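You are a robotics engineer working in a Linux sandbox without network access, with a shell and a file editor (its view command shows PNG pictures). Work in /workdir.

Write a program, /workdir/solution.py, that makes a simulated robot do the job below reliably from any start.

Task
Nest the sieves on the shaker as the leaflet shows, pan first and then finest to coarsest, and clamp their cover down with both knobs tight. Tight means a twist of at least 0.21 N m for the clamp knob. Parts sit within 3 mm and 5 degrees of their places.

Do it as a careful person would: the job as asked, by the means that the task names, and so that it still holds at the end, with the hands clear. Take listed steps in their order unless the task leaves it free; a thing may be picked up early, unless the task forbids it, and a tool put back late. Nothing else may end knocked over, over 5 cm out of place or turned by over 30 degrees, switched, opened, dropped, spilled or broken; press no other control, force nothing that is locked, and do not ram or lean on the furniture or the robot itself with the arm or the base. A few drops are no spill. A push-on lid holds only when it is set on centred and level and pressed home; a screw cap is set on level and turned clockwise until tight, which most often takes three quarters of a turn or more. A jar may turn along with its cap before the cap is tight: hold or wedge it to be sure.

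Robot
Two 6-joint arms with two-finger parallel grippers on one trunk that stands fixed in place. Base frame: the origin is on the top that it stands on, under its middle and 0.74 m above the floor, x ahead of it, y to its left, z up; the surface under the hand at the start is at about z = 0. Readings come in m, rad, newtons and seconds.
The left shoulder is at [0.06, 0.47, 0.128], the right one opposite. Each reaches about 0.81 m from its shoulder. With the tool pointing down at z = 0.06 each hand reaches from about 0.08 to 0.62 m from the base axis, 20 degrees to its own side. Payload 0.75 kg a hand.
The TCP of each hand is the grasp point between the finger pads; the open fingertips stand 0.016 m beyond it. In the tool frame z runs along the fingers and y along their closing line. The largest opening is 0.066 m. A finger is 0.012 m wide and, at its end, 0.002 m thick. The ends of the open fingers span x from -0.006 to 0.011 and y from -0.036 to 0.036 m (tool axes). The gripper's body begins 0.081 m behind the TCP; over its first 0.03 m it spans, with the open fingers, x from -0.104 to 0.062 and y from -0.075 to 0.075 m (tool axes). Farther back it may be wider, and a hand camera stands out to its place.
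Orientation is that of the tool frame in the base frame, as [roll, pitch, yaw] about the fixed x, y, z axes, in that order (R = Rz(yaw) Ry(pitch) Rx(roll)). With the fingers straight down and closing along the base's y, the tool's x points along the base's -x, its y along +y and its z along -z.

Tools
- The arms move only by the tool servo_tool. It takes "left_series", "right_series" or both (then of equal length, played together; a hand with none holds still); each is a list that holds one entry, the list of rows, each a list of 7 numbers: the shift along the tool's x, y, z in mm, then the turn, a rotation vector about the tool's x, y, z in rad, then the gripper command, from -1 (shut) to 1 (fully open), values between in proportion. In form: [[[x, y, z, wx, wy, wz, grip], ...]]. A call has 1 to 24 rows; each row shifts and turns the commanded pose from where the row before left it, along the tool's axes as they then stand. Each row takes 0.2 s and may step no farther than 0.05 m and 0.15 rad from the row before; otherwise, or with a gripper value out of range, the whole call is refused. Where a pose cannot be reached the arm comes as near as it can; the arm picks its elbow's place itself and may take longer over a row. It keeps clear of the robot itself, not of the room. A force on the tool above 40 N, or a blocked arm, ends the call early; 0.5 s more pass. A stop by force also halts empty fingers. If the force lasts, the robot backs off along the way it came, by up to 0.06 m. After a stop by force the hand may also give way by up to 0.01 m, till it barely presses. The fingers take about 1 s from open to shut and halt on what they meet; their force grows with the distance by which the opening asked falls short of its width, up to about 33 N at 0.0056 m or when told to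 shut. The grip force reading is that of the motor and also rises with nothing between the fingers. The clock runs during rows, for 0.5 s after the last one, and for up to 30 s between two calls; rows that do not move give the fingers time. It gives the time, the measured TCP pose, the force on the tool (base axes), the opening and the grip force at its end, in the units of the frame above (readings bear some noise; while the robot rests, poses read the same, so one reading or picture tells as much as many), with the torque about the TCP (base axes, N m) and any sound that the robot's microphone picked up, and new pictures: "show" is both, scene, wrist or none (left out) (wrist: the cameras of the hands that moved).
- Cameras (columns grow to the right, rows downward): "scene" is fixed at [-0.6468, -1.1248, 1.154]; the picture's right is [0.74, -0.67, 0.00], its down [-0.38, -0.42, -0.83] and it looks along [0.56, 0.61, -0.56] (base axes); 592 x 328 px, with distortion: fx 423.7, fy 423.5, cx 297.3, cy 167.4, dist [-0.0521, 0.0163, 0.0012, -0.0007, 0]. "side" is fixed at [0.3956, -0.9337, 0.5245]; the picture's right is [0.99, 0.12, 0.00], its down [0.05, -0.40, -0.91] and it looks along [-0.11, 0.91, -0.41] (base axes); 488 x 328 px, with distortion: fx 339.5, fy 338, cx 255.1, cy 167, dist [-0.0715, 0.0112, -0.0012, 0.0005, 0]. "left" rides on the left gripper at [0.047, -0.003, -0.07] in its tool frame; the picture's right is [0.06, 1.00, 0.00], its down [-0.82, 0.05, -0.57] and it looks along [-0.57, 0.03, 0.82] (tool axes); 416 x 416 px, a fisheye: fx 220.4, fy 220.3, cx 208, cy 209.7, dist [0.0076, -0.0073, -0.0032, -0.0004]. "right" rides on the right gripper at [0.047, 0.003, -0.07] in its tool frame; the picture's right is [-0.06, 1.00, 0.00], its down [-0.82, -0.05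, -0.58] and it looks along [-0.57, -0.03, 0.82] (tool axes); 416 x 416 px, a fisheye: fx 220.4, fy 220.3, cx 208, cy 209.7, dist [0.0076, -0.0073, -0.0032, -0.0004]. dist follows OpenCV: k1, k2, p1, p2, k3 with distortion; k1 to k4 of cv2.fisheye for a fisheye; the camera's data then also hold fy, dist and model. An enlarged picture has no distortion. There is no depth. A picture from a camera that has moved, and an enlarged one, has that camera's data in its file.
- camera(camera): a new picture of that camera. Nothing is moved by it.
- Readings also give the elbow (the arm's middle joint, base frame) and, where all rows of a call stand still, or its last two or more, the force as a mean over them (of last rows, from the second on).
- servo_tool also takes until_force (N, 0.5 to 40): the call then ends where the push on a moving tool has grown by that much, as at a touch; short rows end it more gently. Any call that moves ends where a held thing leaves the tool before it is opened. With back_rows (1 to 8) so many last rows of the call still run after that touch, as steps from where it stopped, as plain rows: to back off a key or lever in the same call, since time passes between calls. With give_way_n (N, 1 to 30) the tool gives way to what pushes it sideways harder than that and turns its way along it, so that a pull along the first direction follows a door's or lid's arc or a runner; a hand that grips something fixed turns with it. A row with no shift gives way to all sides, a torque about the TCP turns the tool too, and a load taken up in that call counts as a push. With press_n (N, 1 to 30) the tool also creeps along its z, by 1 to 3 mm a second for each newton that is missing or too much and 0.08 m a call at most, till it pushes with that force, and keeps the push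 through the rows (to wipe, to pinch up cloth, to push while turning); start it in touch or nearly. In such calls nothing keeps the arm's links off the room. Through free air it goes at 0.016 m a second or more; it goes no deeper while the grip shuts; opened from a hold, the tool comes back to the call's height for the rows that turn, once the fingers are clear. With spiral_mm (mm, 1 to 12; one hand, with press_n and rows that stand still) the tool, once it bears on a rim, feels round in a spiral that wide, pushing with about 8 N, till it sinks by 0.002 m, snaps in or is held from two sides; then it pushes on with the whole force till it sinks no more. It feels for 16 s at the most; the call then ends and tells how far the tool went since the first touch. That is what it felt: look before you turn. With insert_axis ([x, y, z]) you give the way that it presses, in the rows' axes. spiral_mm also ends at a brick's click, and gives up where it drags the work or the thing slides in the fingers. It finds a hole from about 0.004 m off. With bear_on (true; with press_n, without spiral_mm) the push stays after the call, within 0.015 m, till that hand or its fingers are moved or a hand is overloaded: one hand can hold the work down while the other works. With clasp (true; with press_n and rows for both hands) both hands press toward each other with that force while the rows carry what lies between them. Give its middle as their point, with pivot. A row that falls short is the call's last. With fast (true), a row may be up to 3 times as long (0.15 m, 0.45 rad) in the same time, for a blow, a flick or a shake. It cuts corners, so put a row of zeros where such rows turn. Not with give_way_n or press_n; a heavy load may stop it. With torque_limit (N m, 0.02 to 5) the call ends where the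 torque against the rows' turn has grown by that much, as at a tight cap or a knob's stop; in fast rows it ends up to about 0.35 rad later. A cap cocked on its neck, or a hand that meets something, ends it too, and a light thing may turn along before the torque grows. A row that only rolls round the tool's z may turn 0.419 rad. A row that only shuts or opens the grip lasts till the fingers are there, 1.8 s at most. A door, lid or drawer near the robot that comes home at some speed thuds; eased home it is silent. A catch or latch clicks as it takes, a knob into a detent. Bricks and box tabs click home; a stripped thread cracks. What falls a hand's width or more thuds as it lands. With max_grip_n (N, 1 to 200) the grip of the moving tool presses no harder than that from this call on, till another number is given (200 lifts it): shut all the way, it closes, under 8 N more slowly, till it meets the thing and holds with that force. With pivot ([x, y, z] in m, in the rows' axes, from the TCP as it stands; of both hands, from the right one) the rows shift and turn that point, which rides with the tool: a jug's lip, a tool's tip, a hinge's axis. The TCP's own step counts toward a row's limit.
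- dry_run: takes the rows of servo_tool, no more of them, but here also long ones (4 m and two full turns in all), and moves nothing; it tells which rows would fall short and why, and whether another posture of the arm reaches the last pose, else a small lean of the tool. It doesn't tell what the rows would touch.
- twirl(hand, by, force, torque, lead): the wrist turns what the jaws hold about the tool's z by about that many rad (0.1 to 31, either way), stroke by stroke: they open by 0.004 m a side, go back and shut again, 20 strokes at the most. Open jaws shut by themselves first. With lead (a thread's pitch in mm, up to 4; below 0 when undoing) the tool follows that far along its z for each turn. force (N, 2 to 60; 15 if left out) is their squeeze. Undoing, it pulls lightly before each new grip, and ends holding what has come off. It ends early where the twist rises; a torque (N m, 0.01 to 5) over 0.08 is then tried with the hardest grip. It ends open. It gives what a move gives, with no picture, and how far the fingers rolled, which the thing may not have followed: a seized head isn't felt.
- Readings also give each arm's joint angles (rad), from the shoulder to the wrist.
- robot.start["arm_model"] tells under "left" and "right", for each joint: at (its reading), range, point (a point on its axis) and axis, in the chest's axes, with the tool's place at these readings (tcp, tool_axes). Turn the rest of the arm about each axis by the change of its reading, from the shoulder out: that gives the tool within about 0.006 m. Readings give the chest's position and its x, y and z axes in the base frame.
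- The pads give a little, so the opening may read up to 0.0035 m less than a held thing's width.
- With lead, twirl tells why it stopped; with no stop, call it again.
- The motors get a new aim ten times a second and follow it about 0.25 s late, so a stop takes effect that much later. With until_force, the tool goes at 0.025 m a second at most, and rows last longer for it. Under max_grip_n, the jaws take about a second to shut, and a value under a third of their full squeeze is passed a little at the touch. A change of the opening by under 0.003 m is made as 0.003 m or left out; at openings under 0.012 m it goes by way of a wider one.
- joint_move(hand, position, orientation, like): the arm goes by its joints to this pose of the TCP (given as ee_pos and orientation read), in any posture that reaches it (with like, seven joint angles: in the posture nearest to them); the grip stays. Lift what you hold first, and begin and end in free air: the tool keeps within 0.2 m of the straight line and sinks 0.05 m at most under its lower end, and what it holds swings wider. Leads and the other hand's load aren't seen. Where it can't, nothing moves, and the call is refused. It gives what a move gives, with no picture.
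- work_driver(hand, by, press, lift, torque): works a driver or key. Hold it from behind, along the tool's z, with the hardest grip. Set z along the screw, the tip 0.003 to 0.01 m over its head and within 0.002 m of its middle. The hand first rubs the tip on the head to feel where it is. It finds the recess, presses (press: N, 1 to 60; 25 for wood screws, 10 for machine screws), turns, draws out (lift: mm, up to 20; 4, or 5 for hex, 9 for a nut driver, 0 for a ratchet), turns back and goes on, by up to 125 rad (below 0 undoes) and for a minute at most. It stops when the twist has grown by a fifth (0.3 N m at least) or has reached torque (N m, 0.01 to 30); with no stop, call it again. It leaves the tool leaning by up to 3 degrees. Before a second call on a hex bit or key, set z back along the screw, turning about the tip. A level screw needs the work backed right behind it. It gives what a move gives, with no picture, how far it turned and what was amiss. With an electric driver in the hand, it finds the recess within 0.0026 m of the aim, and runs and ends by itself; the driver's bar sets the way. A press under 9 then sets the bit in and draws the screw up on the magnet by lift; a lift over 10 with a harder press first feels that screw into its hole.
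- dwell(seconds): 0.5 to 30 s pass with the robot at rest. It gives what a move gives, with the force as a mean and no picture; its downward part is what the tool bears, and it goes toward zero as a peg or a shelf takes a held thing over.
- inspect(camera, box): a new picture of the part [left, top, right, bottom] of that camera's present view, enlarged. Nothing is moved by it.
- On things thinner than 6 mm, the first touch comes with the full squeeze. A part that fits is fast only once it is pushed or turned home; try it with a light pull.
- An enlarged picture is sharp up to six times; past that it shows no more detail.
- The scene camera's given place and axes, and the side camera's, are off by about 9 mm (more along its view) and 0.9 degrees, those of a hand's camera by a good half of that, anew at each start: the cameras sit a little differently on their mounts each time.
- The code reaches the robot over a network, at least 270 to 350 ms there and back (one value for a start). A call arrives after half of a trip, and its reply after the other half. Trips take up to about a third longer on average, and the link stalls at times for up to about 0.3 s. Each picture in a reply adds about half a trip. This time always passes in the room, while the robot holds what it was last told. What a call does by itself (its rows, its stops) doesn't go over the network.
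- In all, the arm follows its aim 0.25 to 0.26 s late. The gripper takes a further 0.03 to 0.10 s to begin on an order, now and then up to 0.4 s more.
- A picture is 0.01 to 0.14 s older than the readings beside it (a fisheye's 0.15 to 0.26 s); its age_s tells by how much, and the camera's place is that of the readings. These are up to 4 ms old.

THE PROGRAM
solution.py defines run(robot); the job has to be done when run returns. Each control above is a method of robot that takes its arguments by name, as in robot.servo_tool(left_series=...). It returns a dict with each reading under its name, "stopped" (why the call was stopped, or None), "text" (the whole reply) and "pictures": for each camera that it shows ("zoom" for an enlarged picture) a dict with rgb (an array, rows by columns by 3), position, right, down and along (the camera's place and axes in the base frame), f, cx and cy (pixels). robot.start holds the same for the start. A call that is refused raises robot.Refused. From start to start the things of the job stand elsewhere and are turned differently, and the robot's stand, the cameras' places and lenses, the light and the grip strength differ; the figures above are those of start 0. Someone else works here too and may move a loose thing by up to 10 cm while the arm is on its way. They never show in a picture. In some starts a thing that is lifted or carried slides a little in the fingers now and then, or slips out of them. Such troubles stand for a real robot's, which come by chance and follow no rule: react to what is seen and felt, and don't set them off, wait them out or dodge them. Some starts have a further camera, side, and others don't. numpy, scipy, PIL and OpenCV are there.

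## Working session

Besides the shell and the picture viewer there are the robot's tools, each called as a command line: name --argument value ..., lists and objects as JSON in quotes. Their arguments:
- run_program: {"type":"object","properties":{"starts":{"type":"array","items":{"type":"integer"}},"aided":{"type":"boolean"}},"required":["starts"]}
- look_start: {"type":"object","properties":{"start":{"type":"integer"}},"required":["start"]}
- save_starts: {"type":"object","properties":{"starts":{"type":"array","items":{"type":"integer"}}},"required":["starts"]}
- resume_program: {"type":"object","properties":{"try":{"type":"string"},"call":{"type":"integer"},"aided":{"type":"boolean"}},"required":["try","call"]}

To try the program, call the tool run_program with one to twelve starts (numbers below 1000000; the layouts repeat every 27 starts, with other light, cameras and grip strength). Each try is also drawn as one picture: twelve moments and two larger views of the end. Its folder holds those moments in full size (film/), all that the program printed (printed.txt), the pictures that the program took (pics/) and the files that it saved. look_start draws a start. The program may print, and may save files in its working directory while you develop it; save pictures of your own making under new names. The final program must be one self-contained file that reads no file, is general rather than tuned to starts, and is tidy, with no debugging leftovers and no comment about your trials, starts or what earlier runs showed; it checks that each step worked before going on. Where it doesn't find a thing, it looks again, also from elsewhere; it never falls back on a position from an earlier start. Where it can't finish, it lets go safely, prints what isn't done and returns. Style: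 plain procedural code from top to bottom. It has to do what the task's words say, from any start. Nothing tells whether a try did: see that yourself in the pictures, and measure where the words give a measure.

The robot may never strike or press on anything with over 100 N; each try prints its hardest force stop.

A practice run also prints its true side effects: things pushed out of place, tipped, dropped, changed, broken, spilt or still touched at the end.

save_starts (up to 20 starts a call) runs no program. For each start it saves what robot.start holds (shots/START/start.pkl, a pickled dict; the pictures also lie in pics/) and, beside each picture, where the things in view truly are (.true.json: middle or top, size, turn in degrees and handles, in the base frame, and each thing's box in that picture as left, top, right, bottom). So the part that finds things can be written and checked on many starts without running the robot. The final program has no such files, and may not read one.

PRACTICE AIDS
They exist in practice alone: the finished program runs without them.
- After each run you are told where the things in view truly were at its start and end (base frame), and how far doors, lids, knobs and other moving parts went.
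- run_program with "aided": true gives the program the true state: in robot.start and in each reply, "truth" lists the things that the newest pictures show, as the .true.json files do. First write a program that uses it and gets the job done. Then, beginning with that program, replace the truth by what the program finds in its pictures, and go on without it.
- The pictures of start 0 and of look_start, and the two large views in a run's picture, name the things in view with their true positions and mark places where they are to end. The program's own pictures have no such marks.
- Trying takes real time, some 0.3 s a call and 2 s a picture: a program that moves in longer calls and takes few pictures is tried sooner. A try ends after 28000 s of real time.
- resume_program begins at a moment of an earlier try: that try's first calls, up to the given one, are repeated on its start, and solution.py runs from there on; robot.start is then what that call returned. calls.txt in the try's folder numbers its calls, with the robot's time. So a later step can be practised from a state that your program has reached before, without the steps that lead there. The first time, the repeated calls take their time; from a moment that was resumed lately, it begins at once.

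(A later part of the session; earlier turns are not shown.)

```bash
cd /workdir; cat src/a_kin.py src/b_pic.py src/c_find.py
```

```text
"""Nest the sieves on the shaker, put on cover and clamp bar, and tighten both knobs."""
from types import SimpleNamespace

import cv2
import numpy as np
from scipy.optimize import least_squares
from scipy.sparse.csgraph import dijkstra
from scipy.spatial.transform import Rotation

# ---------------------------------------------------------------- geometry

UP = np.array([0.0, 0.0, 1.0])
HANDS = ("right", "left")
SIDE = {"right": -1, "left": 1}
SHOULDER = {h: np.array([0.06, 0.47 * SIDE[h], 0.128]) for h in HANDS}
# The pose of each arm's root as the readings have it.
AS_READ = {h: (SHOULDER[h], np.eye(3)) for h in HANDS}
UPPER_ARM, FOREARM, HAND, BEND = 0.30585, 0.3, 0.1997, 0.19596
# The useful range of the right arm's joints; the left arm's is its mirror image.
Q_MIN = np.array([-1.3, -0.85, 0.48, -2.92, 0.28, -2.92])
Q_MAX = np.array([1.338, 1.205, 2.9, 2.92, 2.17, 2.92])


class Trouble(Exception):
    """A step that could not be done."""


def rot(v):
    return cv2.Rodrigues(np.asarray(v, float))[0]


def rotvec(R):
    return Rotation.from_matrix(R).as_rotvec()


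def rz(a):
    R = np.zeros(np.shape(a) + (3, 3))
    R[..., 0, 0] = R[..., 1, 1] = np.cos(a)
    R[..., 1, 0], R[..., 0, 1], R[..., 2, 2] = np.sin(a), -np.sin(a), 1
    return R


def ry(a):
    return rz(a)[..., [1, 2, 0], :][..., [1, 2, 0]]


def unit(v):
    return v / (np.linalg.norm(v, axis=-1, keepdims=True) + 1e-12)


def wrap(a):
    return (a + np.pi) % (2 * np.pi) - np.pi


def heading(v):
    return np.arctan2(v[..., 1], v[..., 0])


def leaning(yaw, tilt):
    """Tool axes with the fingers down, swung forward by tilt along yaw; they close level."""
    return rz(yaw) @ ry(np.pi - tilt)


def chain(root, q):
    """Elbow, wrist and tool axes of the arm with this root at these joint angles (one set or many)."""
    q = np.moveaxis(q, -1, 0)
    waist = root[1] @ rz(q[0])
    elbow, fore = root[0] + (waist @ ry(q[1] + BEND))[..., 2] * UPPER_ARM, waist @ ry(q[1] + q[2])
    return elbow, elbow + fore[..., 2] * FOREARM, fore @ rz(q[3]) @ ry(q[4]) @ rz(q[5])


def forward(root, q):
    _, wrist, R = chain(root, q)
    return wrist + R[..., 2] * HAND, R


def inverse(root, p, R):
    w = (p - R[..., 2] * HAND - root[0]) @ root[1]
    c = np.clip(((w * w).sum(-1) - UPPER_ARM ** 2 - FOREARM ** 2) / (2 * UPPER_ARM * FOREARM), -1, 1)
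    bend, waist = np.arccos(c), heading(w)
    lift = (np.arctan2(np.hypot(w[..., 0], w[..., 1]), w[..., 2])
            - np.arctan2(FOREARM * np.sin(bend), UPPER_ARM + FOREARM * c))
    M = np.swapaxes(root[1] @ rz(waist) @ ry(lift + bend), -1, -2) @ R
    return np.stack([waist, lift - BEND, bend + BEND, heading(M[..., 2]), np.arccos(np.clip(M[..., 2, 2], -1, 1)),
                     np.arctan2(M[..., 2, 1], -M[..., 2, 0])], -1)


def mirrored(hand, q):
    return q * [-SIDE[hand], 1, 1, -SIDE[hand], 1, -SIDE[hand]]


def slack(hand, q):
    """How far the nearest joint is from the end of its useful range."""
    q = mirrored(hand, q)
    return np.minimum(q - Q_MIN, Q_MAX - q).min(-1)


# ---------------------------------------------------------------- pictures

# Direction of each colour in the plane (red - green, blue - green), and the least saturation that counts.
HUE = {"blue": (-0.32, 0.95, 0.24), "green": (-0.92, -0.39, 0.04), "yellow": (0.2, -0.98, 0.12),
       "orange": (0.8, -0.6, 0.04), "red": (1.0, -0.03, 0.05), "bar": (-0.32, 0.95, 0.4)}


def camera_axes(picture):
    U, _, V = np.linalg.svd(np.array([picture["right"], picture["down"], picture["along"]]).T)
    return U @ V


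def read_pose(reply, hand):
    turn = Rotation.from_euler("xyz", reply[hand + "_orientation"])
    return np.array(reply[hand + "_ee_pos"]), turn.as_matrix()


def camera_mount(start, hand):
    """The given place and axes of a hand's camera in its tool frame."""
    p, R = read_pose(start, hand)
    picture = start["pictures"][hand]
    return R.T @ (picture["position"] - p), R.T @ camera_axes(picture)


def make_view(hand, mount, picture):
    """A picture together with the joint readings at which it was taken."""
    R = camera_axes(picture) @ mount[1].T
    return dict(picture, hand=hand, mount=mount, wide=picture.get("model") == "fisheye",
                q=inverse(AS_READ[hand], picture["position"] - R @ mount[0], R))


# The likely errors of an arm: six joint offsets, shift and turn of its camera, shift and lean of its root.
ERROR_SPREAD = np.array([0.05] * 6 + [0.006] * 3 + [0.009] * 3 + [0.002] * 3 + [0.0035] * 2)
ERRORS = len(ERROR_SPREAD)


def true_root(hand, errors):
    return SHOULDER[hand] + errors[12:15], rot([*errors[15:], 0])


def eye(view, errors):
    """True place and axes of a view's camera."""
    p, R = forward(true_root(view["hand"], errors), view["q"] + errors[:6])
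    return p + R @ (view["mount"][0] + errors[6:9]), R @ rot(errors[9:12]) @ view["mount"][1]


def lens(view, c):
    """Pixels of points given in the camera's axes."""
    if view["wide"]:
        r = np.hypot(c[..., 0], c[..., 1]) + 1e-12
        a = np.arctan2(r, c[..., 2])
        xy = c[..., :2] * (a * np.polyval([*view["dist"][::-1], 1], np.minimum(a * a, 1.7)) / r)[..., None]
    else:
        xy = c[..., :2] / np.maximum(c[..., 2:], 1e-3)
    return xy * [view["f"], view.get("fy", view["f"])] + [view["cx"], view["cy"]]


def sample(image, pixels):
    """Image values at pixels given as an array of rows by columns by 2; zero outside."""
    return cv2.remap(image, np.clip(pixels, -9, 9999).astype(np.float32), None, cv2.INTER_LINEAR)


def table_tint(views):
    """The colour of the table top, which fills most of these views."""
    rgb = np.concatenate([v["rgb"][30:160:3, 90:330:3].reshape(-1, 3) for v in views]).astype(np.float32) + 1
    rgb = rgb[rgb.mean(1) > 0.7 * np.median(rgb.mean(1))]
    return np.median(rgb / rgb.mean(1, keepdims=True), 0)


def develop(view, tint):
    """Add brightness and two colour channels, and a mask of what the dark robot does not cover."""
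    rgb = cv2.GaussianBlur(view["rgb"].astype(np.float32), (0, 0), 0.6) / tint
    grey = rgb.mean(2)
    level = np.percentile(grey, 75)
    scale = 0.7 * cv2.GaussianBlur(grey, (0, 0), 25) + 0.4 * level + 3
    view["F"] = np.dstack([grey, rgb[..., 0] - rgb[..., 1], rgb[..., 2] - rgb[..., 1]]) / scale[..., None]
    dark = (cv2.GaussianBlur(rgb, (0, 0), 1).max(2) < 0.45 * level) & (np.ptp(rgb, axis=2) < 0.2 * level)
    dark = cv2.morphologyEx(dark.astype(np.uint8), cv2.MORPH_OPEN, np.ones((5, 5), np.uint8))
    labels = cv2.connectedComponents(dark)[1]
    border = np.concatenate([labels[0], labels[-1], labels[:, 0], labels[:, -1]])
    robot = np.isin(labels, border[border > 0]).astype(np.uint8)
    robot[[0, -1]] = robot[:, [0, -1]] = 1
    view["open"] = 1 - cv2.dilate(robot, np.ones((7, 7), np.uint8)).astype(np.float32)
    return view


# ---------------------------------------------------------------- finding things

SIEVES = ("blue", "green", "yellow", "orange", "red")
CELL = 0.003
GRID = np.stack(np.meshgrid(np.arange(-0.12, 0.78, CELL), np.arange(-0.63, 0.69, CELL), [0.0], indexing="ij"),
                -1)[:, :, 0].astype(np.float32)
KERNEL_X, KERNEL_Y = np.mgrid[-40:41, -40:41] * CELL
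KERNEL_R = np.hypot(KERNEL_X, KERNEL_Y)


def overhead(view, errors, z):
    """A view mapped onto the level plane at height z, and how well it shows each cell."""
    place, axes = eye(view, errors)
    ray = GRID + (z * UP - place).astype(np.float32)
    pixels = lens(view, ray @ axes.astype(np.float32))
    far = np.linalg.norm(ray, axis=2)
    good = np.clip((0.75 - far) / 0.15, 0, 1) * np.clip((-ray[..., 2] / far - 0.3) / 0.15, 0, 1)
    return sample(view["F"], pixels), sample(view["open"], pixels) * good


def hue_match(F, name):
    a, b, floor = HUE[name]
    toward, aside = F[..., 1] * a + F[..., 2] * b, np.abs(F[..., 1] * b - F[..., 2] * a)
    return np.clip(((toward - (2.6 if name in ("orange", "red") else 1) * aside) / (F[..., 0] + 0.2) - floor) / 0.15, 0, 1)


def edge_directions(F):
    """Edge directions as unit vectors of the doubled angle, shortened where the edge is faint."""
    gx, gy = cv2.Sobel(F, -1, 0, 1) / 8, cv2.Sobel(F, -1, 1, 0) / 8
    return np.dstack([(gx * gx - gy * gy).sum(2), 2 * (gx * gy).sum(2)]) / ((gx * gx + gy * gy).sum(2) + 4e-4)[..., None]


def blend(layers, channel):
    total = sum(np.atleast_3d(channel(F)) * weight[..., None] for F, weight in layers)
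    return np.squeeze(total / (sum(weight for _, weight in layers) + 0.2)[..., None]).astype(np.float32)


def mean_over(image, region, weights=1.0):
    return cv2.filter2D(image, -1, (region * weights / region.sum()).astype(np.float32), borderType=cv2.BORDER_CONSTANT)


def band(inner, outer):
    return (KERNEL_R >= inner) & (KERNEL_R < outer)


def circle_match(layers, radius):
    directions, a = blend(layers, edge_directions), 2 * np.arctan2(KERNEL_Y, KERNEL_X)
    ring = band(radius - 0.004, radius + 0.004)
    return mean_over(directions[..., 0], ring, np.cos(a)) + mean_over(directions[..., 1], ring, np.sin(a))


def darkness(F):
    return np.clip((0.5 - F[..., 0] - np.hypot(F[..., 1], F[..., 2]) / 2) / 0.2, 0, 1)


def chart(layers, kind):
    """For each cell, how much the layers look as if a thing of this kind stood there."""
    if kind in SIEVES:
        image = blend(layers, lambda F: hue_match(F, kind))
        halves = [mean_over(image, band(0.042, 0.056) & half) for half in
                  (KERNEL_X > 0, KERNEL_X < 0, KERNEL_Y > 0, KERNEL_Y < 0)]
        return (np.mean(halves, 0) + np.min(halves, 0)) / 2 - mean_over(image, band(0, 0.03) | band(0.068, 0.078))
    if kind == "bar":
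        image, best = blend(layers, lambda F: hue_match(F, kind)), 0
        for a in np.arange(0, np.pi, np.pi / 16):
            along = np.abs(KERNEL_X * np.cos(a) + KERNEL_Y * np.sin(a))
            across = np.abs(KERNEL_Y * np.cos(a) - KERNEL_X * np.sin(a))
            inside = (along < 0.096) & (across < 0.018)
            around = (along < 0.118) & (across < 0.04) & ~inside
            best = np.maximum(best, mean_over(image, inside | around, np.where(inside, 2.7, -1.3)))
        return best
    if kind == "knob":
        image = blend(layers, darkness)
        return mean_over(image, band(0, 0.015)) - mean_over(image, band(0.023, 0.035))
    if kind == "shaker":
        return circle_match(layers, 0.0505)
    knob = np.clip(mean_over(blend(layers, darkness), band(0, 0.01)) / 0.4, 0, 1)
    return circle_match(layers, 0.0495) * (knob if kind == "cover" else 1 - knob)


CHART_HEIGHT = {"bar": 0.008, "cover": 0.008, "knob": 0.014, "pan": 0.029, "shaker": 0.071}


def peaks(score, count, apart=0.02):
    """The highest cells of a chart, best first, with their values."""
    found, score = [], score.copy()
    for _ in range(count):
        cell = np.unravel_index(score.argmax(), score.shape)
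        found.append((GRID[cell].astype(float), score[cell]))
        score[np.linalg.norm(GRID - GRID[cell], axis=2) < apart] = -1
    return found


def rough_errors(views):
    """First estimate of both arms' errors, from the middles of the coloured things in single views."""
    names, marks = SIEVES + ("bar",), []
    for view in views:
        layers = [overhead(view, np.zeros(ERRORS), 0.018)]
        place, axes = eye(view, np.zeros(ERRORS))
        for k, name in enumerate(names):
            spot, value = peaks(chart(layers, name), 1)[0]
            if value > (0.5 if name == "bar" else 0.12):
                marks.append((view, k, spot, lens(view, (spot + 0.018 * UP - place) @ axes)))
    spots = [np.median([m[2][:2] for m in marks if m[1] == k] or [(0, 0)], 0) for k in range(len(names))]

    def misfit(x):
        errors, middles = x[:2 * ERRORS].reshape(2, -1), x[2 * ERRORS:].reshape(-1, 2)
        out = list(errors / ERROR_SPREAD * 0.5)
        for view, k, _, pixel in marks:
            place, axes = eye(view, errors[HANDS.index(view["hand"])])
            point = np.append(middles[k], 0.008 if names[k] == "bar" else 0.018)
            out.append((lens(view, (point - place) @ axes) - pixel) / 3)
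        return np.concatenate(out)

    x = np.concatenate([np.zeros(2 * ERRORS), *spots])
    for loss in ("soft_l1", "cauchy"):
        x = least_squares(misfit, x, loss=loss, x_scale=0.02, max_nfev=25).x
    return dict(zip(HANDS, x[:2 * ERRORS].reshape(2, -1)))
```

```bash
cd /workdir; cat src/d_fit.py src/e_room.py
```

```text
# ---------------------------------------------------------------- fitting edges

PLAIN, COLOUR, DARK = 0, 1, 2
# Circular edges in mm: radius, height, what marks the edge, the way to the marked side (outward, upward),
# and the range in which it shows, as the cosine between the outward direction and the way to the camera.
CIRCLES = {
    "sieve": [(51.0, 30.0, PLAIN, (1, 0), -1, 0.03), (47.1, 26.6, COLOUR, (0, -1), -1, -0.08),
              (47.0, 29.0, PLAIN, (1, 0), 0.1, 1), (50.3, 26.7, COLOUR, (0, -1), 0.2, 1),
              (50.3, 11.9, COLOUR, (0, 1), 0.2, 1), (46.7, 11.5, COLOUR, (0, 1), -0.85, -0.15),
              (50.4, 7.0, PLAIN, (1, 0), 0.2, 1)],
    "pan": [(50.9, 30.1, PLAIN, (1, 0), -1, 0.03), (47.7, 30.3, PLAIN, (1, 0), 0.1, 1),
            (46.8, 29.2, PLAIN, (1, 0), -1, -0.1), (50.8, 8.1, PLAIN, (1, 0), 0.1, 1)],
    "cover": [(51.0, 8.8, PLAIN, (1, 0), -1, 0), (50.9, 5.1, PLAIN, (1, 0), 0.05, 1),
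              (8.9, 9.4, DARK, (-1, 0), 0.1, 1), (8.8, 25.8, DARK, (-1, 0), -1, -0.05)],
    "knob": [(14.2, 8.0, DARK, (-1, 0), 0, 1), (14.3, 19.4, DARK, (-1, 0), -1, 0)],
    "near knob": [(14.6, 7.7, DARK, (-1, 0), 0.2, 1), (12.9, 21.0, DARK, (-1, 0), -1, -0.2),
                  (4.2, 21.0, DARK, (-1, 0), -1, 1), (8.3, 0.0, PLAIN, (1, 0), 0.5, 1)],
    "shaker": [(54.0, 73.0, PLAIN, (1, 0), -1, 0), (47.0, 73.0, PLAIN, (1, 0), -1, 1),
               (54.0, 65.0, PLAIN, (1, 0), 0.2, 1)],
    "bar": [],
}
ROD_APART, ROD_RADIUS, ROD_TOP = 0.08, 0.004, 0.24
# Half length, half width, bottom and top.
SLABS = {"bar": (0.0957, 0.018, 0.0, 0.012), "shaker": (0.062, 0.094, 0.055, 0.065)}


def kind_of(name):
    return "sieve" if name in SIEVES else name.split()[0]


def lean(thing):
    return np.linalg.norm(thing["R"][:2, 2])


def outline(name, camera):
    """Edge points of a thing that show from a camera place, all in the thing's own axes.

    Each row holds the point, the edge's direction, the way to the marked side and the mark."""
    kind, rows = kind_of(name), []

    def add(points, tangents, toward, mark):
        edge = np.hstack([points, np.broadcast_to(tangents, points.shape), np.broadcast_to(toward, points.shape),
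                          np.full((len(points), 1), mark)])
        if kind == "bar":
            swept = np.cumsum(np.linalg.norm(np.diff(unit(points - camera), axis=0), axis=1))
            edge = edge[np.unique(swept // 0.02, return_index=True)[1]]
        rows.append(edge)

    def circle(radius, middle, mark, toward, low, high):
        a = np.linspace(0, 2 * np.pi, 60 if radius > 0.02 else 30, endpoint=False)
        out = np.stack([np.cos(a), np.sin(a), 0 * a], 1)
        ray = camera - middle - out * radius
        facing = (unit(ray) * out).sum(1)
        shown = (facing >= low) & (facing <= high)
        if kind == "sieve" and high < 0:
            at_rim = out * radius + ray * (0.03 - middle[2]) / ray[:, 2:].clip(1e-4)
            shown &= np.hypot(at_rim[:, 0], at_rim[:, 1]) < 0.0468
        out = out[shown]
        add(middle + out * radius, np.cross(UP, out), out * toward[0] + UP * toward[1], mark)

    for radius, z, *rest in CIRCLES["near knob" if kind == "knob" and np.linalg.norm(camera) < 0.125 else kind]:
        circle(radius / 1000, UP * z / 1000, *rest)
    if kind in SLABS:
        *half, bottom, top = SLABS[kind]
        for axis, sign in ((0, 1), (0, -1), (1, 1), (1, -1)):
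            out, length = np.eye(3)[axis] * sign, half[1 - axis]
            count = int(length * (600 if kind == "bar" else 200)) + 5
            edge = out * half[axis] + np.outer(np.linspace(-0.9, 0.9, count) * length, np.cross(UP, out))
            near = camera @ out > half[axis]
            add(edge + UP * top, np.cross(UP, out), -out, PLAIN if near or kind == "shaker" else COLOUR)
            if near and kind == "bar":
                add(edge + UP * bottom, np.cross(UP, out), UP, COLOUR)
    if kind == "bar":
        for x, radius in ((-ROD_APART, 0.0047), (0, 0.0113), (ROD_APART, 0.0047)):
            circle(radius, np.array([x, 0, 0.012]), PLAIN, (1, 0), -1, 1)
    if kind == "shaker":
        for y in (-ROD_APART, ROD_APART):
            foot = np.array([0, y, 0])
            for side in np.outer((1, -1), unit(np.cross(UP, camera - foot))):
                add(foot + side * ROD_RADIUS + np.outer(np.linspace(0.08, ROD_TOP - 0.006, 20), UP), UP, side, PLAIN)
    return np.vstack(rows)


def measure(view, place, axes, thing, window):
    """Compare a thing's outline with the edges within about window pixels of it in a view.

    Gives the outline's points, each one's pixel motion per metre, how far off the edge lies,
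    how clear that edge is, and whether the point is in sight."""
    rows = outline(thing["name"], thing["R"].T @ (place - thing["p"]))
    points, to_camera = rows[:, :3] @ thing["R"].T + thing["p"], thing["R"].T @ axes
    c = (points - place) @ axes
    pixels = lens(view, c)
    motion = np.stack([(lens(view, c + step) - pixels) / 1e-5 for step in np.eye(3) * 1e-5], 2)
    tangent = unit((motion @ (rows[:, 3:6] @ to_camera)[..., None])[..., 0])
    normal = tangent[:, ::-1] * [-1, 1]
    slope = (normal[:, None] @ motion)[:, 0]
    sign = np.where((slope * (rows[:, 6:9] @ to_camera)).sum(1) < 0, -1, 1)[:, None]
    normal, slope = normal * sign, slope * sign @ axes.T
    steps = np.arange(-np.ceil(2 * window) - 1, np.ceil(2 * window) + 1.1, 0.5)
    line = pixels[:, None] + normal[:, None] * steps[:, None]
    F = sum(sample(view["F"], line + tangent[:, None] * k) for k in (-1.2, 0, 1.2)) / 3
    change, mark = F[:, 2:] - F[:, :-2], rows[:, 9:]
    a, b, _ = HUE.get(thing["name"], (0, 0, 0))
    strength = np.where(mark == PLAIN, np.linalg.norm(change, axis=2),
                        np.where(mark == DARK, -change[..., 0], 1.5 * change[..., 1:] @ [a, b])).clip(0)
    before, at, after, steps = strength[:, :-2], strength[:, 1:-1], strength[:, 2:], steps[2:-2]
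    merit = ((at >= before) & (at > after)) * np.sqrt(at) * np.exp(-0.5 * (steps / window) ** 2)
    best = np.arange(len(rows)), merit.argmax(1)
    before, at, after = before[best], at[best], after[best]
    off = steps[best[1]] + 0.25 * np.clip((before - after) / np.minimum(before - 2 * at + after, -1e-9), -1, 1)
    in_sight = (sample(view["open"], pixels[None])[0] > 0.99) & (c[:, 2] > 0.01)
    return points, slope, off, at ** 2 / (at ** 2 + 0.03 ** 2) * (merit[best] > 0) * in_sight, in_sight


def shows(view, place, axes, thing):
    c = (thing["p"] + 0.02 * UP - place) @ axes
    far = np.linalg.norm(c)
    return c[2] > 0 and far < 0.6 and np.abs(lens(view, c) - view["cx"]).max() < view["cx"] + view["f"] * 0.12 / far


def window_for(view, window):
    return window if view["wide"] else max(window * view["f"] / 315, 1.2)


def weigh(view, off, clear, window):
    return clear / (1 + (off / window) ** 2) ** 2 * 0.3 * min(1, 600 / view["f"])


# How far a pose may be off its guess: each column is a likely shift and turn.
ON_TABLE = np.diag([0.02, 0.02, 1e-6, 1e-6, 1e-6, 0.3])


def calibrate(views, things, errors, windows):
    """Fit both arms' errors, and the places of things standing on the table, to the edges in the views."""
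    spread = np.concatenate([ERROR_SPREAD, ERROR_SPREAD, np.tile(np.diag(ON_TABLE), len(things))])
    for window in windows:
        H = np.diag(spread ** -2.0)
        g = -H @ np.concatenate([*(errors[h] for h in HANDS), np.zeros(6 * len(things))])
        for view in views:
            x, first, wide = errors[view["hand"]], ERRORS * HANDS.index(view["hand"]), window_for(view, window)
            place, axes = eye(view, x)
            moved = [eye(view, x + step) for step in np.eye(ERRORS) * 1e-6]
            effect = np.array([[*(p - place), *rotvec(A @ axes.T)] for p, A in moved]).T / 1e-6
            for k, thing in enumerate(things):
                if shows(view, place, axes, thing):
                    points, slope, off, clear, _ = measure(view, place, axes, thing, wide)
                    J, own = np.zeros((len(off), len(g))), 2 * ERRORS + 6 * k
                    J[:, first:first + ERRORS] = -np.hstack([slope, np.cross(points - place, slope)]) @ effect
                    J[:, own:own + 6] = np.hstack([slope, np.cross(points - thing["p"], slope)])
                    weighted = J.T * weigh(view, off, clear, wide)
                    H, g = H + weighted @ J, g + weighted @ off
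        step = np.linalg.solve(H, g)
        for hand, change in zip(HANDS, step[:2 * ERRORS].reshape(2, -1)):
            errors[hand] = errors[hand] + change
        for thing, move in zip(things, step[2 * ERRORS:].reshape(-1, 6)):
            thing.update(p=thing["p"] + move[:3], R=rot(move[3:]) @ thing["R"])


def fit(views, errors, guess, windows, spread=ON_TABLE):
    """Fit one thing's pose to the views. spread tells how far shift and turn may be off the guess.

    The result also tells how many outline points were in sight and which share of them lay on an edge."""
    thing, moved, prior = dict(guess), np.zeros(6), np.linalg.inv(spread @ spread.T)
    eyes = [(view, *eye(view, errors[view["hand"]])) for view in views]
    for window in windows:
        H, g, hits, count = prior, -prior @ moved, 0, 0
        for view, place, axes in eyes:
            if shows(view, place, axes, thing):
                wide = window_for(view, window)
                points, slope, off, clear, in_sight = measure(view, place, axes, thing, wide)
                J = np.hstack([slope, np.cross(points - thing["p"], slope)])
                weighted = J.T * weigh(view, off, clear, wide)
                H, g = H + weighted @ J, g + weighted @ off
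                hits, count = hits + clear @ np.exp(-0.5 * (off / (0.7 * wide)) ** 2), count + in_sight.sum()
        step = np.linalg.solve(H, g)
        moved += step
        thing.update(p=thing["p"] + step[:3], R=rot(step[3:]) @ thing["R"], match=hits / (count + 5), count=count)
    return thing


def refit(views, errors, guess, spread, starts=18):
    """The best of several fits that begin at the guess and round it."""
    steps = np.random.default_rng(0).normal(size=(starts, 6)) @ spread.T * (np.arange(starts) > 0)[:, None]
    tries = [fit(views[:1], errors, dict(guess, p=guess["p"] + step[:3], R=rot(step[3:]) @ guess["R"]),
                 [14, 9, 6, 4, 3, 2][k % 3:], spread) for k, step in enumerate(steps)]
    return fit(views, errors, max(tries, key=lambda t: t["match"]), [3, 2, 2, 1.7], spread)


def hidden_by(view, errors, thing):
    """A copy of a view in which the part that a thing covers does not count."""
    place, axes = eye(view, errors[view["hand"]])
    points = outline(thing["name"], thing["R"].T @ (place - thing["p"]))[:, :3]
    points = np.vstack([points, points * [0.92, 0.92, 0]]) @ thing["R"].T + thing["p"]
    hull = cv2.convexHull(lens(view, (points - place) @ axes).clip(-2000, 2000).astype(np.int32))
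    return dict(view, open=cv2.erode(cv2.fillConvexPoly(view["open"].copy(), hull, 0), np.ones((7, 7), np.uint8)))


def unmasked(view):
    """A copy of a view in which dark things that touch the fingers count."""
    return dict(view, open=np.pad(np.ones_like(view["open"][4:-4, 4:-4]), 4))


def search(views, errors, name, free):
    """The best match for a thing on the table, among the cells marked free."""
    kind = name if name in SIEVES else kind_of(name)
    layers = [overhead(view, errors[view["hand"]], CHART_HEIGHT.get(kind, 0.019)) for view in views]
    found = []
    for spot, value in peaks(chart(layers, kind) * free, 3):
        turns = {"bar": np.arange(0, np.pi, 0.1), "shaker": np.arange(-0.7, 0.71, 0.05)}.get(kind, [0])
        tries = [fit(views, errors, dict(name=name, p=spot, R=rz(a)), [2.5]) for a in turns]
        thing = fit(views, errors, max(tries, key=lambda t: t["match"]), [3, 2.5, 2, 1.5, 1.2, 1.2])
        found.append(dict(thing, likeness=value))
    return max(found, key=lambda t: t["match"] * max(t["likeness"], 0) ** 0.5)


def uncovered(things):
    """The cells of the table that none of these things stands on."""
    free = np.ones(GRID.shape[:2], bool)
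    for thing in things:
        local = np.abs((GRID - thing["p"]) @ thing["R"])
        if thing["name"] in SLABS:
            half = (0.1, 0.022) if thing["name"] == "bar" else (0.08, 0.11)
            free &= (local[..., :2] > half).any(2)
        else:
            free &= np.hypot(local[..., 0], local[..., 1]) > (0.025 if kind_of(thing["name"]) == "knob" else 0.06)
    return free


# ---------------------------------------------------------------- keeping clear

OPEN = 0.066
PARKED = np.array([0.0, -0.4, 1.75, 0, 1.6, 0])
# Spheres that cover the hand, in mm: x, y, z in the tool frame and radius. A finger's y counts from its pad.
FINGER = np.array([(2, 2, 11, 5.5)] + [(1.5 + side * x, y, z, r) for x, y, z, r in (
    (4.5, 5, 2, 6.5), (7, 8, -9, 9), (10, 11, -24, 12.5), (14, 13, -42, 15), (10, 15, -62, 17)) for side in (1, -1)]) / 1000
PALM = np.array([(x, y, -85, 18) for x in (-10, 10) for y in (-58, -35, -12, 12, 35, 58)]
                + [(50, 0, -79, 15), (-98, -9, -113, 25), (-98, 9, -113, 25), (-66, 0, -120, 26), (-14, 0, -114, 33),
                   (0, 0, -150, 44), (0, 0, -175, 42), (0, 0, -200, 45)]) / 1000
# Those that cover the forearm: how far from the elbow, how far along the wrist's pitch axis, and radius.
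ARM = np.array([(along, 0, 52) for along in (0, 45, 90, 125, 160)]
               + [(along, side, 35) for along in (200, 230, 260) for side in (-27, 27)]) / 1000
# Upright blocks that cover each thing, in mm: x, y, half length, half width, rounding, top.
BLOCKS = {"sieve": [(0, 0, 0, 0, 51, 30)], "pan": [(0, 0, 0, 0, 51, 30)], "knob": [(0, 0, 0, 0, 15, 21)],
          "cover": [(0, 0, 0, 0, 51, 9), (0, 0, 0, 0, 9, 29)], "bar": [(0, 0, 96, 18, 0, 12)],
          "shaker": [(0, 0, 80, 110, 0, 49), (0, 0, 62, 94, 0, 65), (0, 0, 0, 0, 54, 73),
                     (0, 80, 0, 0, 4, 240), (0, -80, 0, 0, 4, 240)]}


def load_spheres(name):
    """Spheres that cover a carried thing, in its own axes."""
    a = np.arange(16) * np.pi / 8
    if name == "bar":
        return np.array([(x, y, 0.006, 0.009) for x in np.linspace(-0.088, 0.088, 12) for y in (-0.01, 0.01)])
    if kind_of(name) == "knob":
        return np.array([(0, 0, 0.012, 0.015)])
    return np.stack([0.043 * np.cos(a), 0.043 * np.sin(a), 0 * a + 0.009, 0 * a + 0.009], 1)


def body(root, q, opening, load=None):
    """Middles and radii of spheres that cover hand, load and forearm; the fingertips' come first."""
    finger = FINGER + [0, opening / 2, 0, 0]
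    spheres = [np.hstack([finger, finger * [1, -1, 1, 1]]).reshape(-1, 4), PALM]
    if load:
        own = load_spheres(load["name"])
        spheres.append(np.hstack([own[:, :3] @ load["R"].T + load["p"], own[:, 3:]]))
    spheres = np.vstack(spheres)
    elbow, wrist, R = chain(root, q)
    middles = (wrist + R[..., 2] * HAND)[..., None, :] + spheres[:, :3] @ np.swapaxes(R, -1, -2)
    axes = np.stack([unit(wrist - elbow), (R @ rz(-q[..., 5]))[..., 1]], -2)
    return np.concatenate([middles, elbow[..., None, :] + ARM[:, :2] @ axes], -2), np.append(spheres[:, 3], ARM[:, 2])


def obstacles(cell, skip=(), floor=0.0):
    """The room and the things in it as blocks: x, y, heading, half length, half width, rounding, top, slant."""
    x, y, _ = cell.things["shaker"]["p"]
    table, post = (0, 0, 0, 2, 2, 0, floor, 0), (0, 0, 0, 0, 0, 0.055, 1, 0)
    walls = [(x + 0.85, 0, 0, 0.5, 2, 0, 1, 0), (0, y + 1.15, 0, 2, 0.5, 0, 1, 0)]
    mounts = [(*shoulder[:2], 0, 0, 0, 0.102, 0.26, 0) for shoulder in SHOULDER.values()]
    blocks = [table, post, *walls, *mounts, (*cell.leaflet + [0.15, 0.25], 0, 0.15, 0.25, 0, 0.27, 0.72)]
    for name, thing in cell.things.items():
        if name not in skip:
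            for dx, dy, length, width, rounding, top in np.array(BLOCKS[kind_of(name)]) / 1000:
                middle = thing["p"] + thing["R"] @ [dx, dy, 0]
                blocks.append((*middle[:2], heading(thing["R"][:, 0]), length, width, rounding, thing["p"][2] + top, 0))
    return np.array(blocks)


def distance(blocks, points):
    """Distance from each point to the nearest block, up to 0.15 m; below zero inside it."""
    px, py, pz = np.ascontiguousarray(points.reshape(-1, 3).T)
    nearest = np.full(len(px), 0.15)
    for x, y, turn, length, width, rounding, top, slant in blocks:
        reach = np.hypot(length, width) + rounding + 0.15 + slant * top
        near = np.flatnonzero((pz - top < nearest) & (np.abs(px - x) < reach) & (np.abs(py - y) < reach))
        dx, dy, above = px[near] - x - slant * pz[near], py[near] - y, pz[near] - top
        a = (np.abs(dx * np.cos(turn) + dy * np.sin(turn)) - length) / np.hypot(1, slant)
        b = np.abs(dy * np.cos(turn) - dx * np.sin(turn)) - width
        nearest[near] = np.minimum(nearest[near], outside(outside(a, b) - rounding, above))
    return nearest.reshape(points.shape[:-1])


def outside(a, b):
    """The distance from a corner, given the distances from its two faces."""
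    return np.where((a > 0) & (b > 0), np.sqrt(a * a + b * b), np.maximum(a, b))


def other(hand):
    return HANDS[1 - HANDS.index(hand)]


def root_of(cell, hand):
    return true_root(hand, cell.errors[hand])


def posture(cell, hand, p, R):
    """The true joint angles that bring the tool to a pose."""
    return inverse(root_of(cell, hand), p, R)


def joints(cell, hand):
    """The true joint angles."""
    return cell.arm[hand].q + cell.errors[hand][:6]


def tool(cell, hand):
    """The true pose of the tool."""
    return forward(root_of(cell, hand), joints(cell, hand))


def clearance(cell, hand, q, opening, load=None, grasping=None):
    """The free gap round the arm at these true joint angles; below zero also where a joint is out of range.

    On its way the arm keeps above the height of the loose things; grasping a thing, its fingertips may go low."""
    middles, radii = body(root_of(cell, hand), q, opening, load)
    if grasping:
        middles[..., :10, 2] += 0.02
    gaps = distance(obstacles(cell, [grasping], 0 if grasping else 0.03), middles) - radii
    theirs = body(AS_READ[other(hand)], mirrored(other(hand), PARKED), OPEN)[0]
    low, high = theirs.min(0) - 0.08, theirs.max(0) + 0.08
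    apart = np.maximum(low - middles, middles - high).max(-1) - radii
    in_range = slack(hand, q - cell.errors[hand][:6]) > min(0.008, slack(hand, cell.arm[hand].q) - 0.005)
    return np.where(in_range, np.minimum(gaps - cell.caution * (radii > 0.03), apart).min(-1), -1)


def between(a, b, step):
    return np.linspace(a, b, int(np.ceil(np.abs(b - a).max() / step)) + 1)


def route(cell, ends, samples, to_joints, gap, toll):
    """The cheapest chain of free straight legs from one end to the other by way of some samples, as joint angles."""
    at_ends = gap(to_joints(ends)) - 0.002
    if at_ends.min() < -0.5:
        raise Trouble("out of reach")

    def spare(states):
        """The gap beyond the one that is needed, which is smaller near a cramped end."""
        away = np.linalg.norm(states[:, None] - ends, axis=2)
        return gap(to_joints(states)) - (at_ends + 0.15 * (away - 0.02).clip(0)).min(1).clip(None, 0.015)

    nodes = [ends, samples[spare(samples) > 0.01][:250]]
    for end in ends[at_ends < 0.015]:
        near = end + cell.random.normal(size=(400, len(end))) * cell.random.uniform(0.015, 0.06, (400, 1))
        nodes.append(near[spare(near) > 0.004][:40])
    nodes = np.vstack(nodes)
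    cost = np.linalg.norm(nodes[:, None] - nodes, axis=2) * (toll(nodes)[:, None] + toll(nodes)) + 0.03
    legs = {}
    for _ in range(1500):
        total, previous = dijkstra(cost, indices=1, return_predecessors=True)
        if not np.isfinite(total[0]):
            break
        order = [0]
        while order[-1] != 1:
            order.append(previous[order[-1]])
        pairs = list(zip(order, order[1:]))
        for i, j in sorted(set(pairs) - set(legs), key=min):
            states = between(nodes[i], nodes[j], 0.006)
            legs[i, j] = to_joints(states)
            if (spare(states) < 0).any() or np.abs(np.diff(legs[i, j], axis=0)).max(initial=0) > 0.15:
                cost[i, j] = cost[j, i] = np.inf
                break
        else:
            return [legs[pair] for pair in pairs]
    raise Trouble("no free path")


JOINT_REACH = np.array([0.5, 0.5, 0.4, 0.2, 0.2, 0.12])


def moving_gap(cell, hand, q):
    """The free gap round the arm on its way, with its load or with open fingers."""
    arm = cell.arm[hand]
    return clearance(cell, hand, q, arm.width if arm.load else OPEN, arm.load)


def free_route(cell, hand, goal):
    """A path by the joints to these true angles."""
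    ends = np.array([joints(cell, hand), goal])
    samples = ends[0] + cell.random.random((900, 1)) * (ends[1] - ends[0])
    samples += cell.random.normal(size=(900, 6)) * [0.3, 0.25, 0.3, 0.4, 0.35, 0.4] + [0, -0.15, 0, 0, 0, 0]
    return route(cell, ends * JOINT_REACH, samples * JOINT_REACH, lambda s: s / JOINT_REACH,
                 lambda q: moving_gap(cell, hand, q), lambda s: np.ones(len(s)))


def level_route(cell, hand, p, R):
    """A low path on which the load stays level, to this tool pose."""
    here, turned = tool(cell, hand)
    change = posture(cell, hand, p, R) - joints(cell, hand)
    turn = change[0] - change[5] + wrap(heading(R[:, 1]) - heading(turned[:, 1]) - change[0] + change[5])
    ends = np.array([[*here, 0], [*p, 0.1 * turn]])
    samples = ends[0] + cell.random.random((1500, 1)) * (ends[1] - ends[0])
    samples += cell.random.normal(size=(1500, 4)) * [0.09, 0.09, 0.06, 0.04]
    return route(cell, ends, samples, lambda s: posture(cell, hand, s[:, :3], rz(s[:, 3] / 0.1 - turn) @ R),
                 lambda q: moving_gap(cell, hand, q), lambda s: 0.3 + 6 * s[:, 2].clip(0))
```

```bash
cd /workdir; cat dev/rec.py dev/full.py dev/kin.py dev/env.py dev/tr.py dev/sh.py dev/ks.py b.sh l.sh; ls runs | tail -20; df -h . | tail -1
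```

```text
# ---- dev only
import pickle, os, sys, time
np.set_printoptions(precision=4, suppress=True, linewidth=200)
LOG=open("log.txt","a") if os.path.exists(".link") else sys.stdout
def log(*a): print(*a,file=LOG,flush=True)
def _pack(r):
    r=dict(r);r.pop("text",None);r["pictures"]={k:dict(v,rgb=cv2.imencode(".png",v["rgb"])[1]) for k,v in (r.get("pictures") or {}).items()};return r
def _unpack(r):
    r=dict(r);r["pictures"]={k:dict(v,rgb=cv2.imdecode(v["rgb"],1)) for k,v in r["pictures"].items()};return r
class Rec:
    def __init__(s,robot):
        s.robot=robot;s.start=robot.start;s.Refused=robot.Refused;s.f=open("calls.pkl","wb");s.n=0;s.put("start",{},robot.start)
    def put(s,n,k,r): pickle.dump((n,k,r if isinstance(r,str) else _pack(r)),s.f);s.f.flush();s.last=r
    def __getattr__(s,n):
        def call(**k):
            s.n+=1
            try: r=getattr(s.robot,n)(**k)
            except s.Refused as e: s.put(n,k,str(e));log("REFUSED",n,e);raise
            s.put(n,k,r)
            for l in (r.get('text') or '').split('\n'):
                if any(w in l for w in ('sound','thud','crack','click','heard')): log('SOUND call',s.n,l[:200])
            if r.get("stopped"): log("call",s.n,"stopped:",r["stopped"])
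            return r
        return call
def calls(d):
    f=open(d+"/calls.pkl","rb");o=[]
    while True:
        try: o.append(pickle.load(f))
        except EOFError: return o
class End(BaseException): pass
class Replay:
    class Refused(Exception): pass
    def __init__(s,d): s.c=calls(d);s.start=_unpack(s.c[0][2]);s.n=0;s.last=s.start
    def __getattr__(s,n):
        def call(**k):
            s.n+=1
            if s.n>=len(s.c) or s.c[s.n][0]!=n: raise End(s.n,n)
            if isinstance(s.c[s.n][2],str): raise s.Refused(s.c[s.n][2])
            s.last=_unpack(s.c[s.n][2]);return s.last
        return call
def save(cell,tag):
    d=dict(vars(cell));r=d.pop('robot');d['views']=[{k:v for k,v in w.items() if k not in('F','open')} for w in d.get('views',[])]
    pickle.dump(d,open(f'cell_{tag}.pkl','wb'));log('SAVED',tag,'call',r.n+getattr(cell,'n0',0),'clock',r.last.get('clock'))
def restore(path,robot,dev=False):
    cell=SimpleNamespace(**pickle.load(open(path,'rb')));cell.robot=robot
    cell.caution=getattr(cell,'caution',0.0);cell.errors={h:np.append(e,np.zeros(ERRORS-len(e))) for h,e in cell.errors.items()}
    if dev:
        for v in cell.views: develop(v,cell.tint[v['hand']])
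    return cell
def drawn(view,errors,things,k=2,w=1.5):
    im=cv2.resize(view['rgb'],None,fx=k,fy=k,interpolation=cv2.INTER_CUBIC).copy();place,axes=eye(view,errors[view['hand']])
    for t in things:
        if not shows(view,place,axes,t): continue
        ww=window_for(view,w);P,_,off,clear,ins=measure(view,place,axes,t,ww)
        for u,o,c,i in zip(lens(view,(P-place)@axes),off,clear,ins):
            if i: cv2.circle(im,tuple(np.int32(np.clip(((u+0.5)*k-0.5)*16,-1e6,1e6))),20,(0,255,255) if c>0.3 and abs(o)<ww else (255,0,255),-1,cv2.LINE_AA,4)
    return im
KEPT=[0]
def keep(cell,views,things):
    for v in views:
        KEPT[0]+=1;cv2.imwrite(f'k{KEPT[0]:03d}_{things[0]["name"].replace(" ","")}.jpg',drawn(v,cell.errors,things)[...,::-1])
        pickle.dump(({k:x for k,x in v.items() if k not in('F','open')},things,dict(cell.errors),cell.tint),open(f'k{KEPT[0]:03d}.pkl','wb'))
    t=[(x['name'][-5:],x['centre'],x.get('tilt')) for x in cell.robot.last.get('truth') or [] if x['centre'][2]>0.02 and 'leaf' not in x['name']]
    log('      k',KEPT[0],'call',cell.robot.n,t[-1:] if t else '',DEBUG.pop('settle',''))
DEBUG={}
def truth_of(cell):
    return [(x['name'][-4:],round(x['centre'][2]*1e3),x['yaw'],x.get('tilt')) for x in cell.robot.last.get('truth') or [] if ('knob' in x['name'] or 'bar' in x['name']) and x['centre'][2]>0.1]
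def run(robot):
    work(new_cell(Rec(robot)))
# kinematic dry simulation of the whole job: python kin.py first last [seed]
exec(open('/workdir/dev/env.py').read())
import json
os.chdir('/tmp')
class Fake:
    class Refused(Exception): pass
    def __init__(s): s.n=0;s.q={h:mirrored(h,PARKED) for h in HANDS};s.w={h:OPEN for h in HANDS};s.last={'stopped':None};s.worst=[1,''];s.rows=0
    def reply(s):
        r={'stopped':None}
        for h in HANDS:
            p,R=forward(AS_READ[h],s.q[h]);r.update({h+'_joint angles':0,h+'_ee_pos':p,h+'_orientation':Rotation.from_matrix(R).as_euler('xyz'),h+'_gripper_width':max(s.w[h],0.003),h+'_force':[0,0,0],h+'_wrist_torque':[0,0,0]})
        return r
    def dwell(s,**k): return s.reply()
    def joint_move(s,hand,position,orientation): s.q[hand]=inverse(AS_READ[hand],np.array(position),Rotation.from_euler('xyz',orientation).as_matrix());return s.reply()
    def servo_tool(s,**k):
        s.n+=1
        for h in HANDS:
            if h+'_series' in k:
                p,R=forward(AS_READ[h],s.q[h])
                for row in k[h+'_series'][0]:
                    s.rows+=1;assert np.linalg.norm(row[:3])<=50 and np.linalg.norm(row[3:6])<=0.15
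                    p=p+R@np.array(row[:3])/1e3;R=R@rot(row[3:6]);s.w[h]=(row[6]+1)*OPEN/2
                    if mirrored(h,inverse(AS_READ[h],p,R))[0]>1.34: print('WAIST')
                s.q[h]=inverse(AS_READ[h],p,R)
        return s.reply()
friction=lambda q:(np.zeros(6),np.zeros(6))
snapshot=lambda *a:None
keep=save=lambda *a:None
hidden_by=lambda *a:None
refit=lambda v,e,g,*a:dict(g,match=0.8,count=99)
measure_load=lambda *a,**k:None
def feel_down(cell,hand):
    p,R=tool(cell,hand);line(cell,hand,p-0.034*UP,R)
def measure_gap(cell,way): return cell.things[way.name]['p'][2]-0.2225
def tighten(cell,way): return 0
OUT=[]
def log(*a):
    if not str(a[0]).startswith('  '): OUT.append(' '.join(map(str,a)))
MOUNT=restore('/workdir/runs/029_start24/cell_0.pkl',None).mount
LAY=pickle.load(open('/workdir/dev/layouts.pkl','rb'))
for s in [int(x) for x in sys.argv[1].split(',')] if ',' in sys.argv[1] else [s for s in range(int(sys.argv[1]),int(sys.argv[2])) if s in LAY]:
    seed=int(sys.argv[3]) if len(sys.argv)>3 else 0;rnd=np.random.default_rng(seed*100+s)
    things,leaf=LAY[s];things={k:dict(v) for k,v in things.items()}
    r=Fake();cell=SimpleNamespace(mount=MOUNT,robot=r,things=things,missing={},caution=0.0,leaflet=leaf,random=np.random.default_rng(seed),errors={h:rnd.normal(size=ERRORS)*ERROR_SPREAD*0.4 for h in HANDS},arm={h:SimpleNamespace(opening=OPEN,sent=OPEN,load=None,lost=False,parked=True,aim=r.q[h],side=np.zeros(6)) for h in HANDS})
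    note(cell,r.reply());OUT.clear();moved=[]
    if seed:
        for name in rnd.permutation(LOOSE)[:4]:
            for _ in range(50):
                t=things[name];p=t['p']+rz(rnd.uniform(0,7))[:,0]*rnd.uniform(0.04,0.1);c=dict(t,p=p);sp=load_spheres(name);pts=sp[:,:3]@c['R'].T+p
                if (distance(obstacles(cell,[name])[1:],pts)-sp[:,3]).min()>0.015 and p[0]<0.63: things[str(name)]=c;moved.append(str(name));break
    if things[KNOBS[0]]["p"][1]>things[KNOBS[1]]["p"][1]: things.update({a:dict(things[b],name=a) for a,b in(KNOBS,KNOBS[::-1])})
    t=time.process_time();pos={k:v['p'][:2].round(2) for k,v in things.items()};work(cell,1)
    low=[l for l in OUT if 'TROUBLE' in l or 'in the way' in l or ('merit' in l and (float(l.split('merit ')[1][:6])<0.007))]
    print(s,'cpu %.0f'%(time.process_time()-t),'rows',r.rows,'stops',[l.split(' merit')[0] for l in OUT if 'stop [' in l],'tilts',[int(float(l.split('tilt ')[1].split()[0])) for l in OUT if 'tilt ' in l],*['\n     '+l[:100] for l in low[:5]],pos if any('TROUBLE' in l for l in low) else '',flush=True)
import glob,sys
for f in sorted(glob.glob('/workdir/src/*.py')): exec(compile(open(f).read(),f,'exec'))
exec(open('/workdir/dev/rec.py').read())
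sys.path.insert(0,'/workdir/dev');from sheet import sheet
def pics(d):
    o=[]
    for i,(n,k,r) in enumerate(calls(d)):
        if isinstance(r,str) or n=='start': continue
        for c,v in _unpack(r)['pictures'].items(): o.append((i,c,v))
    return o
TRUE=['pan','blue','green','yellow','orange','red','cover','bar','knob1','knob2']
def survey_views(d,n=16):
    C=calls(d);st=_unpack(C[0][2]);M={h:camera_mount(st,h) for h in HANDS}
    V=[make_view(c,M[c],p) for i,c,p in pics(d) if c in HANDS][:n]
    for h in HANDS:
        t=table_tint([v for v in V if v['hand']==h])
        for v in V:
            if v['hand']==h: develop(v,t);v['tint']=t
    return V
def truth(d):
    out={}
    for n,k,r in calls(d):
        if isinstance(r,str): continue
        t=r.get('truth')
        if t and len(t)>=10 and 'pan' in t[0]['name'] and 'knob' in t[9]['name']: out={a:(np.array(b['centre']),b['yaw']) for a,b in zip(TRUE,t)}
    return out
def aims(d,cell=None):
    cmd={h:forward(h,cell.arm[h].aim) for h in HANDS} if cell else {};o=[]
    for i,(n,k,r) in enumerate(calls(d)):
        if isinstance(r,str): continue
        if n=='joint_move': cmd[k['hand']]=np.array(k['position']),Rotation.from_euler('xyz',k['orientation']).as_matrix()
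        for h in HANDS:
            if n=='servo_tool' and h+'_series' in k:
                p,R=cmd[h]
                for row in k[h+'_series'][0]: p=p+R@np.array(row[:3])/1e3;R=R@rot(row[3:6])
                cmd[h]=p,R;o.append((i,h,len(k[h+'_series'][0]),inverse(h,p,R),inverse(h,*read_pose(r,h))))
                if r['stopped']: cmd[h]=read_pose(r,h)
            elif n=='dwell' and o and o[-1][1]==h: o.append((i,h,0,inverse(h,*cmd[h]),inverse(h,*read_pose(r,h))))
    return o
exec(open('/workdir/dev/env.py').read())
C=calls(sys.argv[1]);last=None
for i in range(int(sys.argv[2]),min(int(sys.argv[3]),len(C))):
    n,k,r=C[i]
    if isinstance(r,str): continue
    t=[(x['name'][-5:],x['centre'],x['yaw'],x.get('tilt')) for x in r.get('truth') or [] if any(w in x['name'] for w in sys.argv[4].split(',')) and x['centre'][2]>0.1]
    if t and t!=last: print(i,n,t);last=t
# show calls: dir first last
exec(open('/workdir/dev/env.py').read())
C=calls(sys.argv[1]);a=int(sys.argv[2]);b=int(sys.argv[3]) if len(sys.argv)>3 else len(C)
for i in range(a if a>=0 else len(C)+a,b):
    n,k,r=C[i]
    if isinstance(r,str): print(i,n,'REFUSED',r);continue
    h=k.get('hand') or ('left' if 'left_series' in k else 'right')
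    rows=k.get(h+'_series',[[]])[0]
    std=('ee_pos','orientation','force','wrist_torque','gripper_width','grasp_force','joint angles','elbow','mean force')
    ex={a:v for a,v in r.items() if not any(a==x+'_'+y for x in HANDS for y in std) and a not in('pictures','truth','clock','chest position','chest axes') and v is not None}
    print(i,n,h,len(rows),{a:v for a,v in k.items() if 'series' not in a and a not in('position','orientation','hand')},r.get('clock'),*[r.get(h+'_'+y) for y in('ee_pos','force','wrist_torque','gripper_width','grasp_force')],ex)
# contact sheet of kept pictures: dir cols size ids...  (r prefix = raw)
import sys,glob,cv2,pickle
sys.path.insert(0,'/workdir/dev');from sheet import sheet
d=sys.argv[1];ims=[]
for a in sys.argv[4:]:
    if a[0]=='r': ims.append(pickle.load(open(f'{d}/k{int(a[1:]):03d}.pkl','rb'))[0]['rgb'])
    else: ims.append(cv2.imread(glob.glob(f'{d}/k{int(a):03d}_*.*g')[0])[...,::-1])
sheet(ims,'/workdir/v/a.png',int(sys.argv[2]),int(sys.argv[3]),sys.argv[4:])
#!/bin/bash
cd /workdir; cat src/*.py dev/rec.py dev/$1.py > solution.py; python -m py_compile solution.py
#!/bin/bash
cd /workdir; n=$(ls -d runs/[0-9]* | tail -1 | cut -c6-8); for d in $(ls -dv runs/${n}_*); do echo "== $d"; grep -v "${2:-^\$}" $d/log.txt | tail -${1:-60} | cut -c1-330; tail -3 $d/printed.txt; done
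029_start13
029_start15
029_start17
029_start19
029_start2
029_start24
029_start26
029_start3
029_start4
029_start8
029_start9
030_start24
031_start12
031_start13
031_start15
031_start17
031_start2
031_start24
031_start26
031_start4
/dev/vda        252G  5.2G   77G   7% /
```

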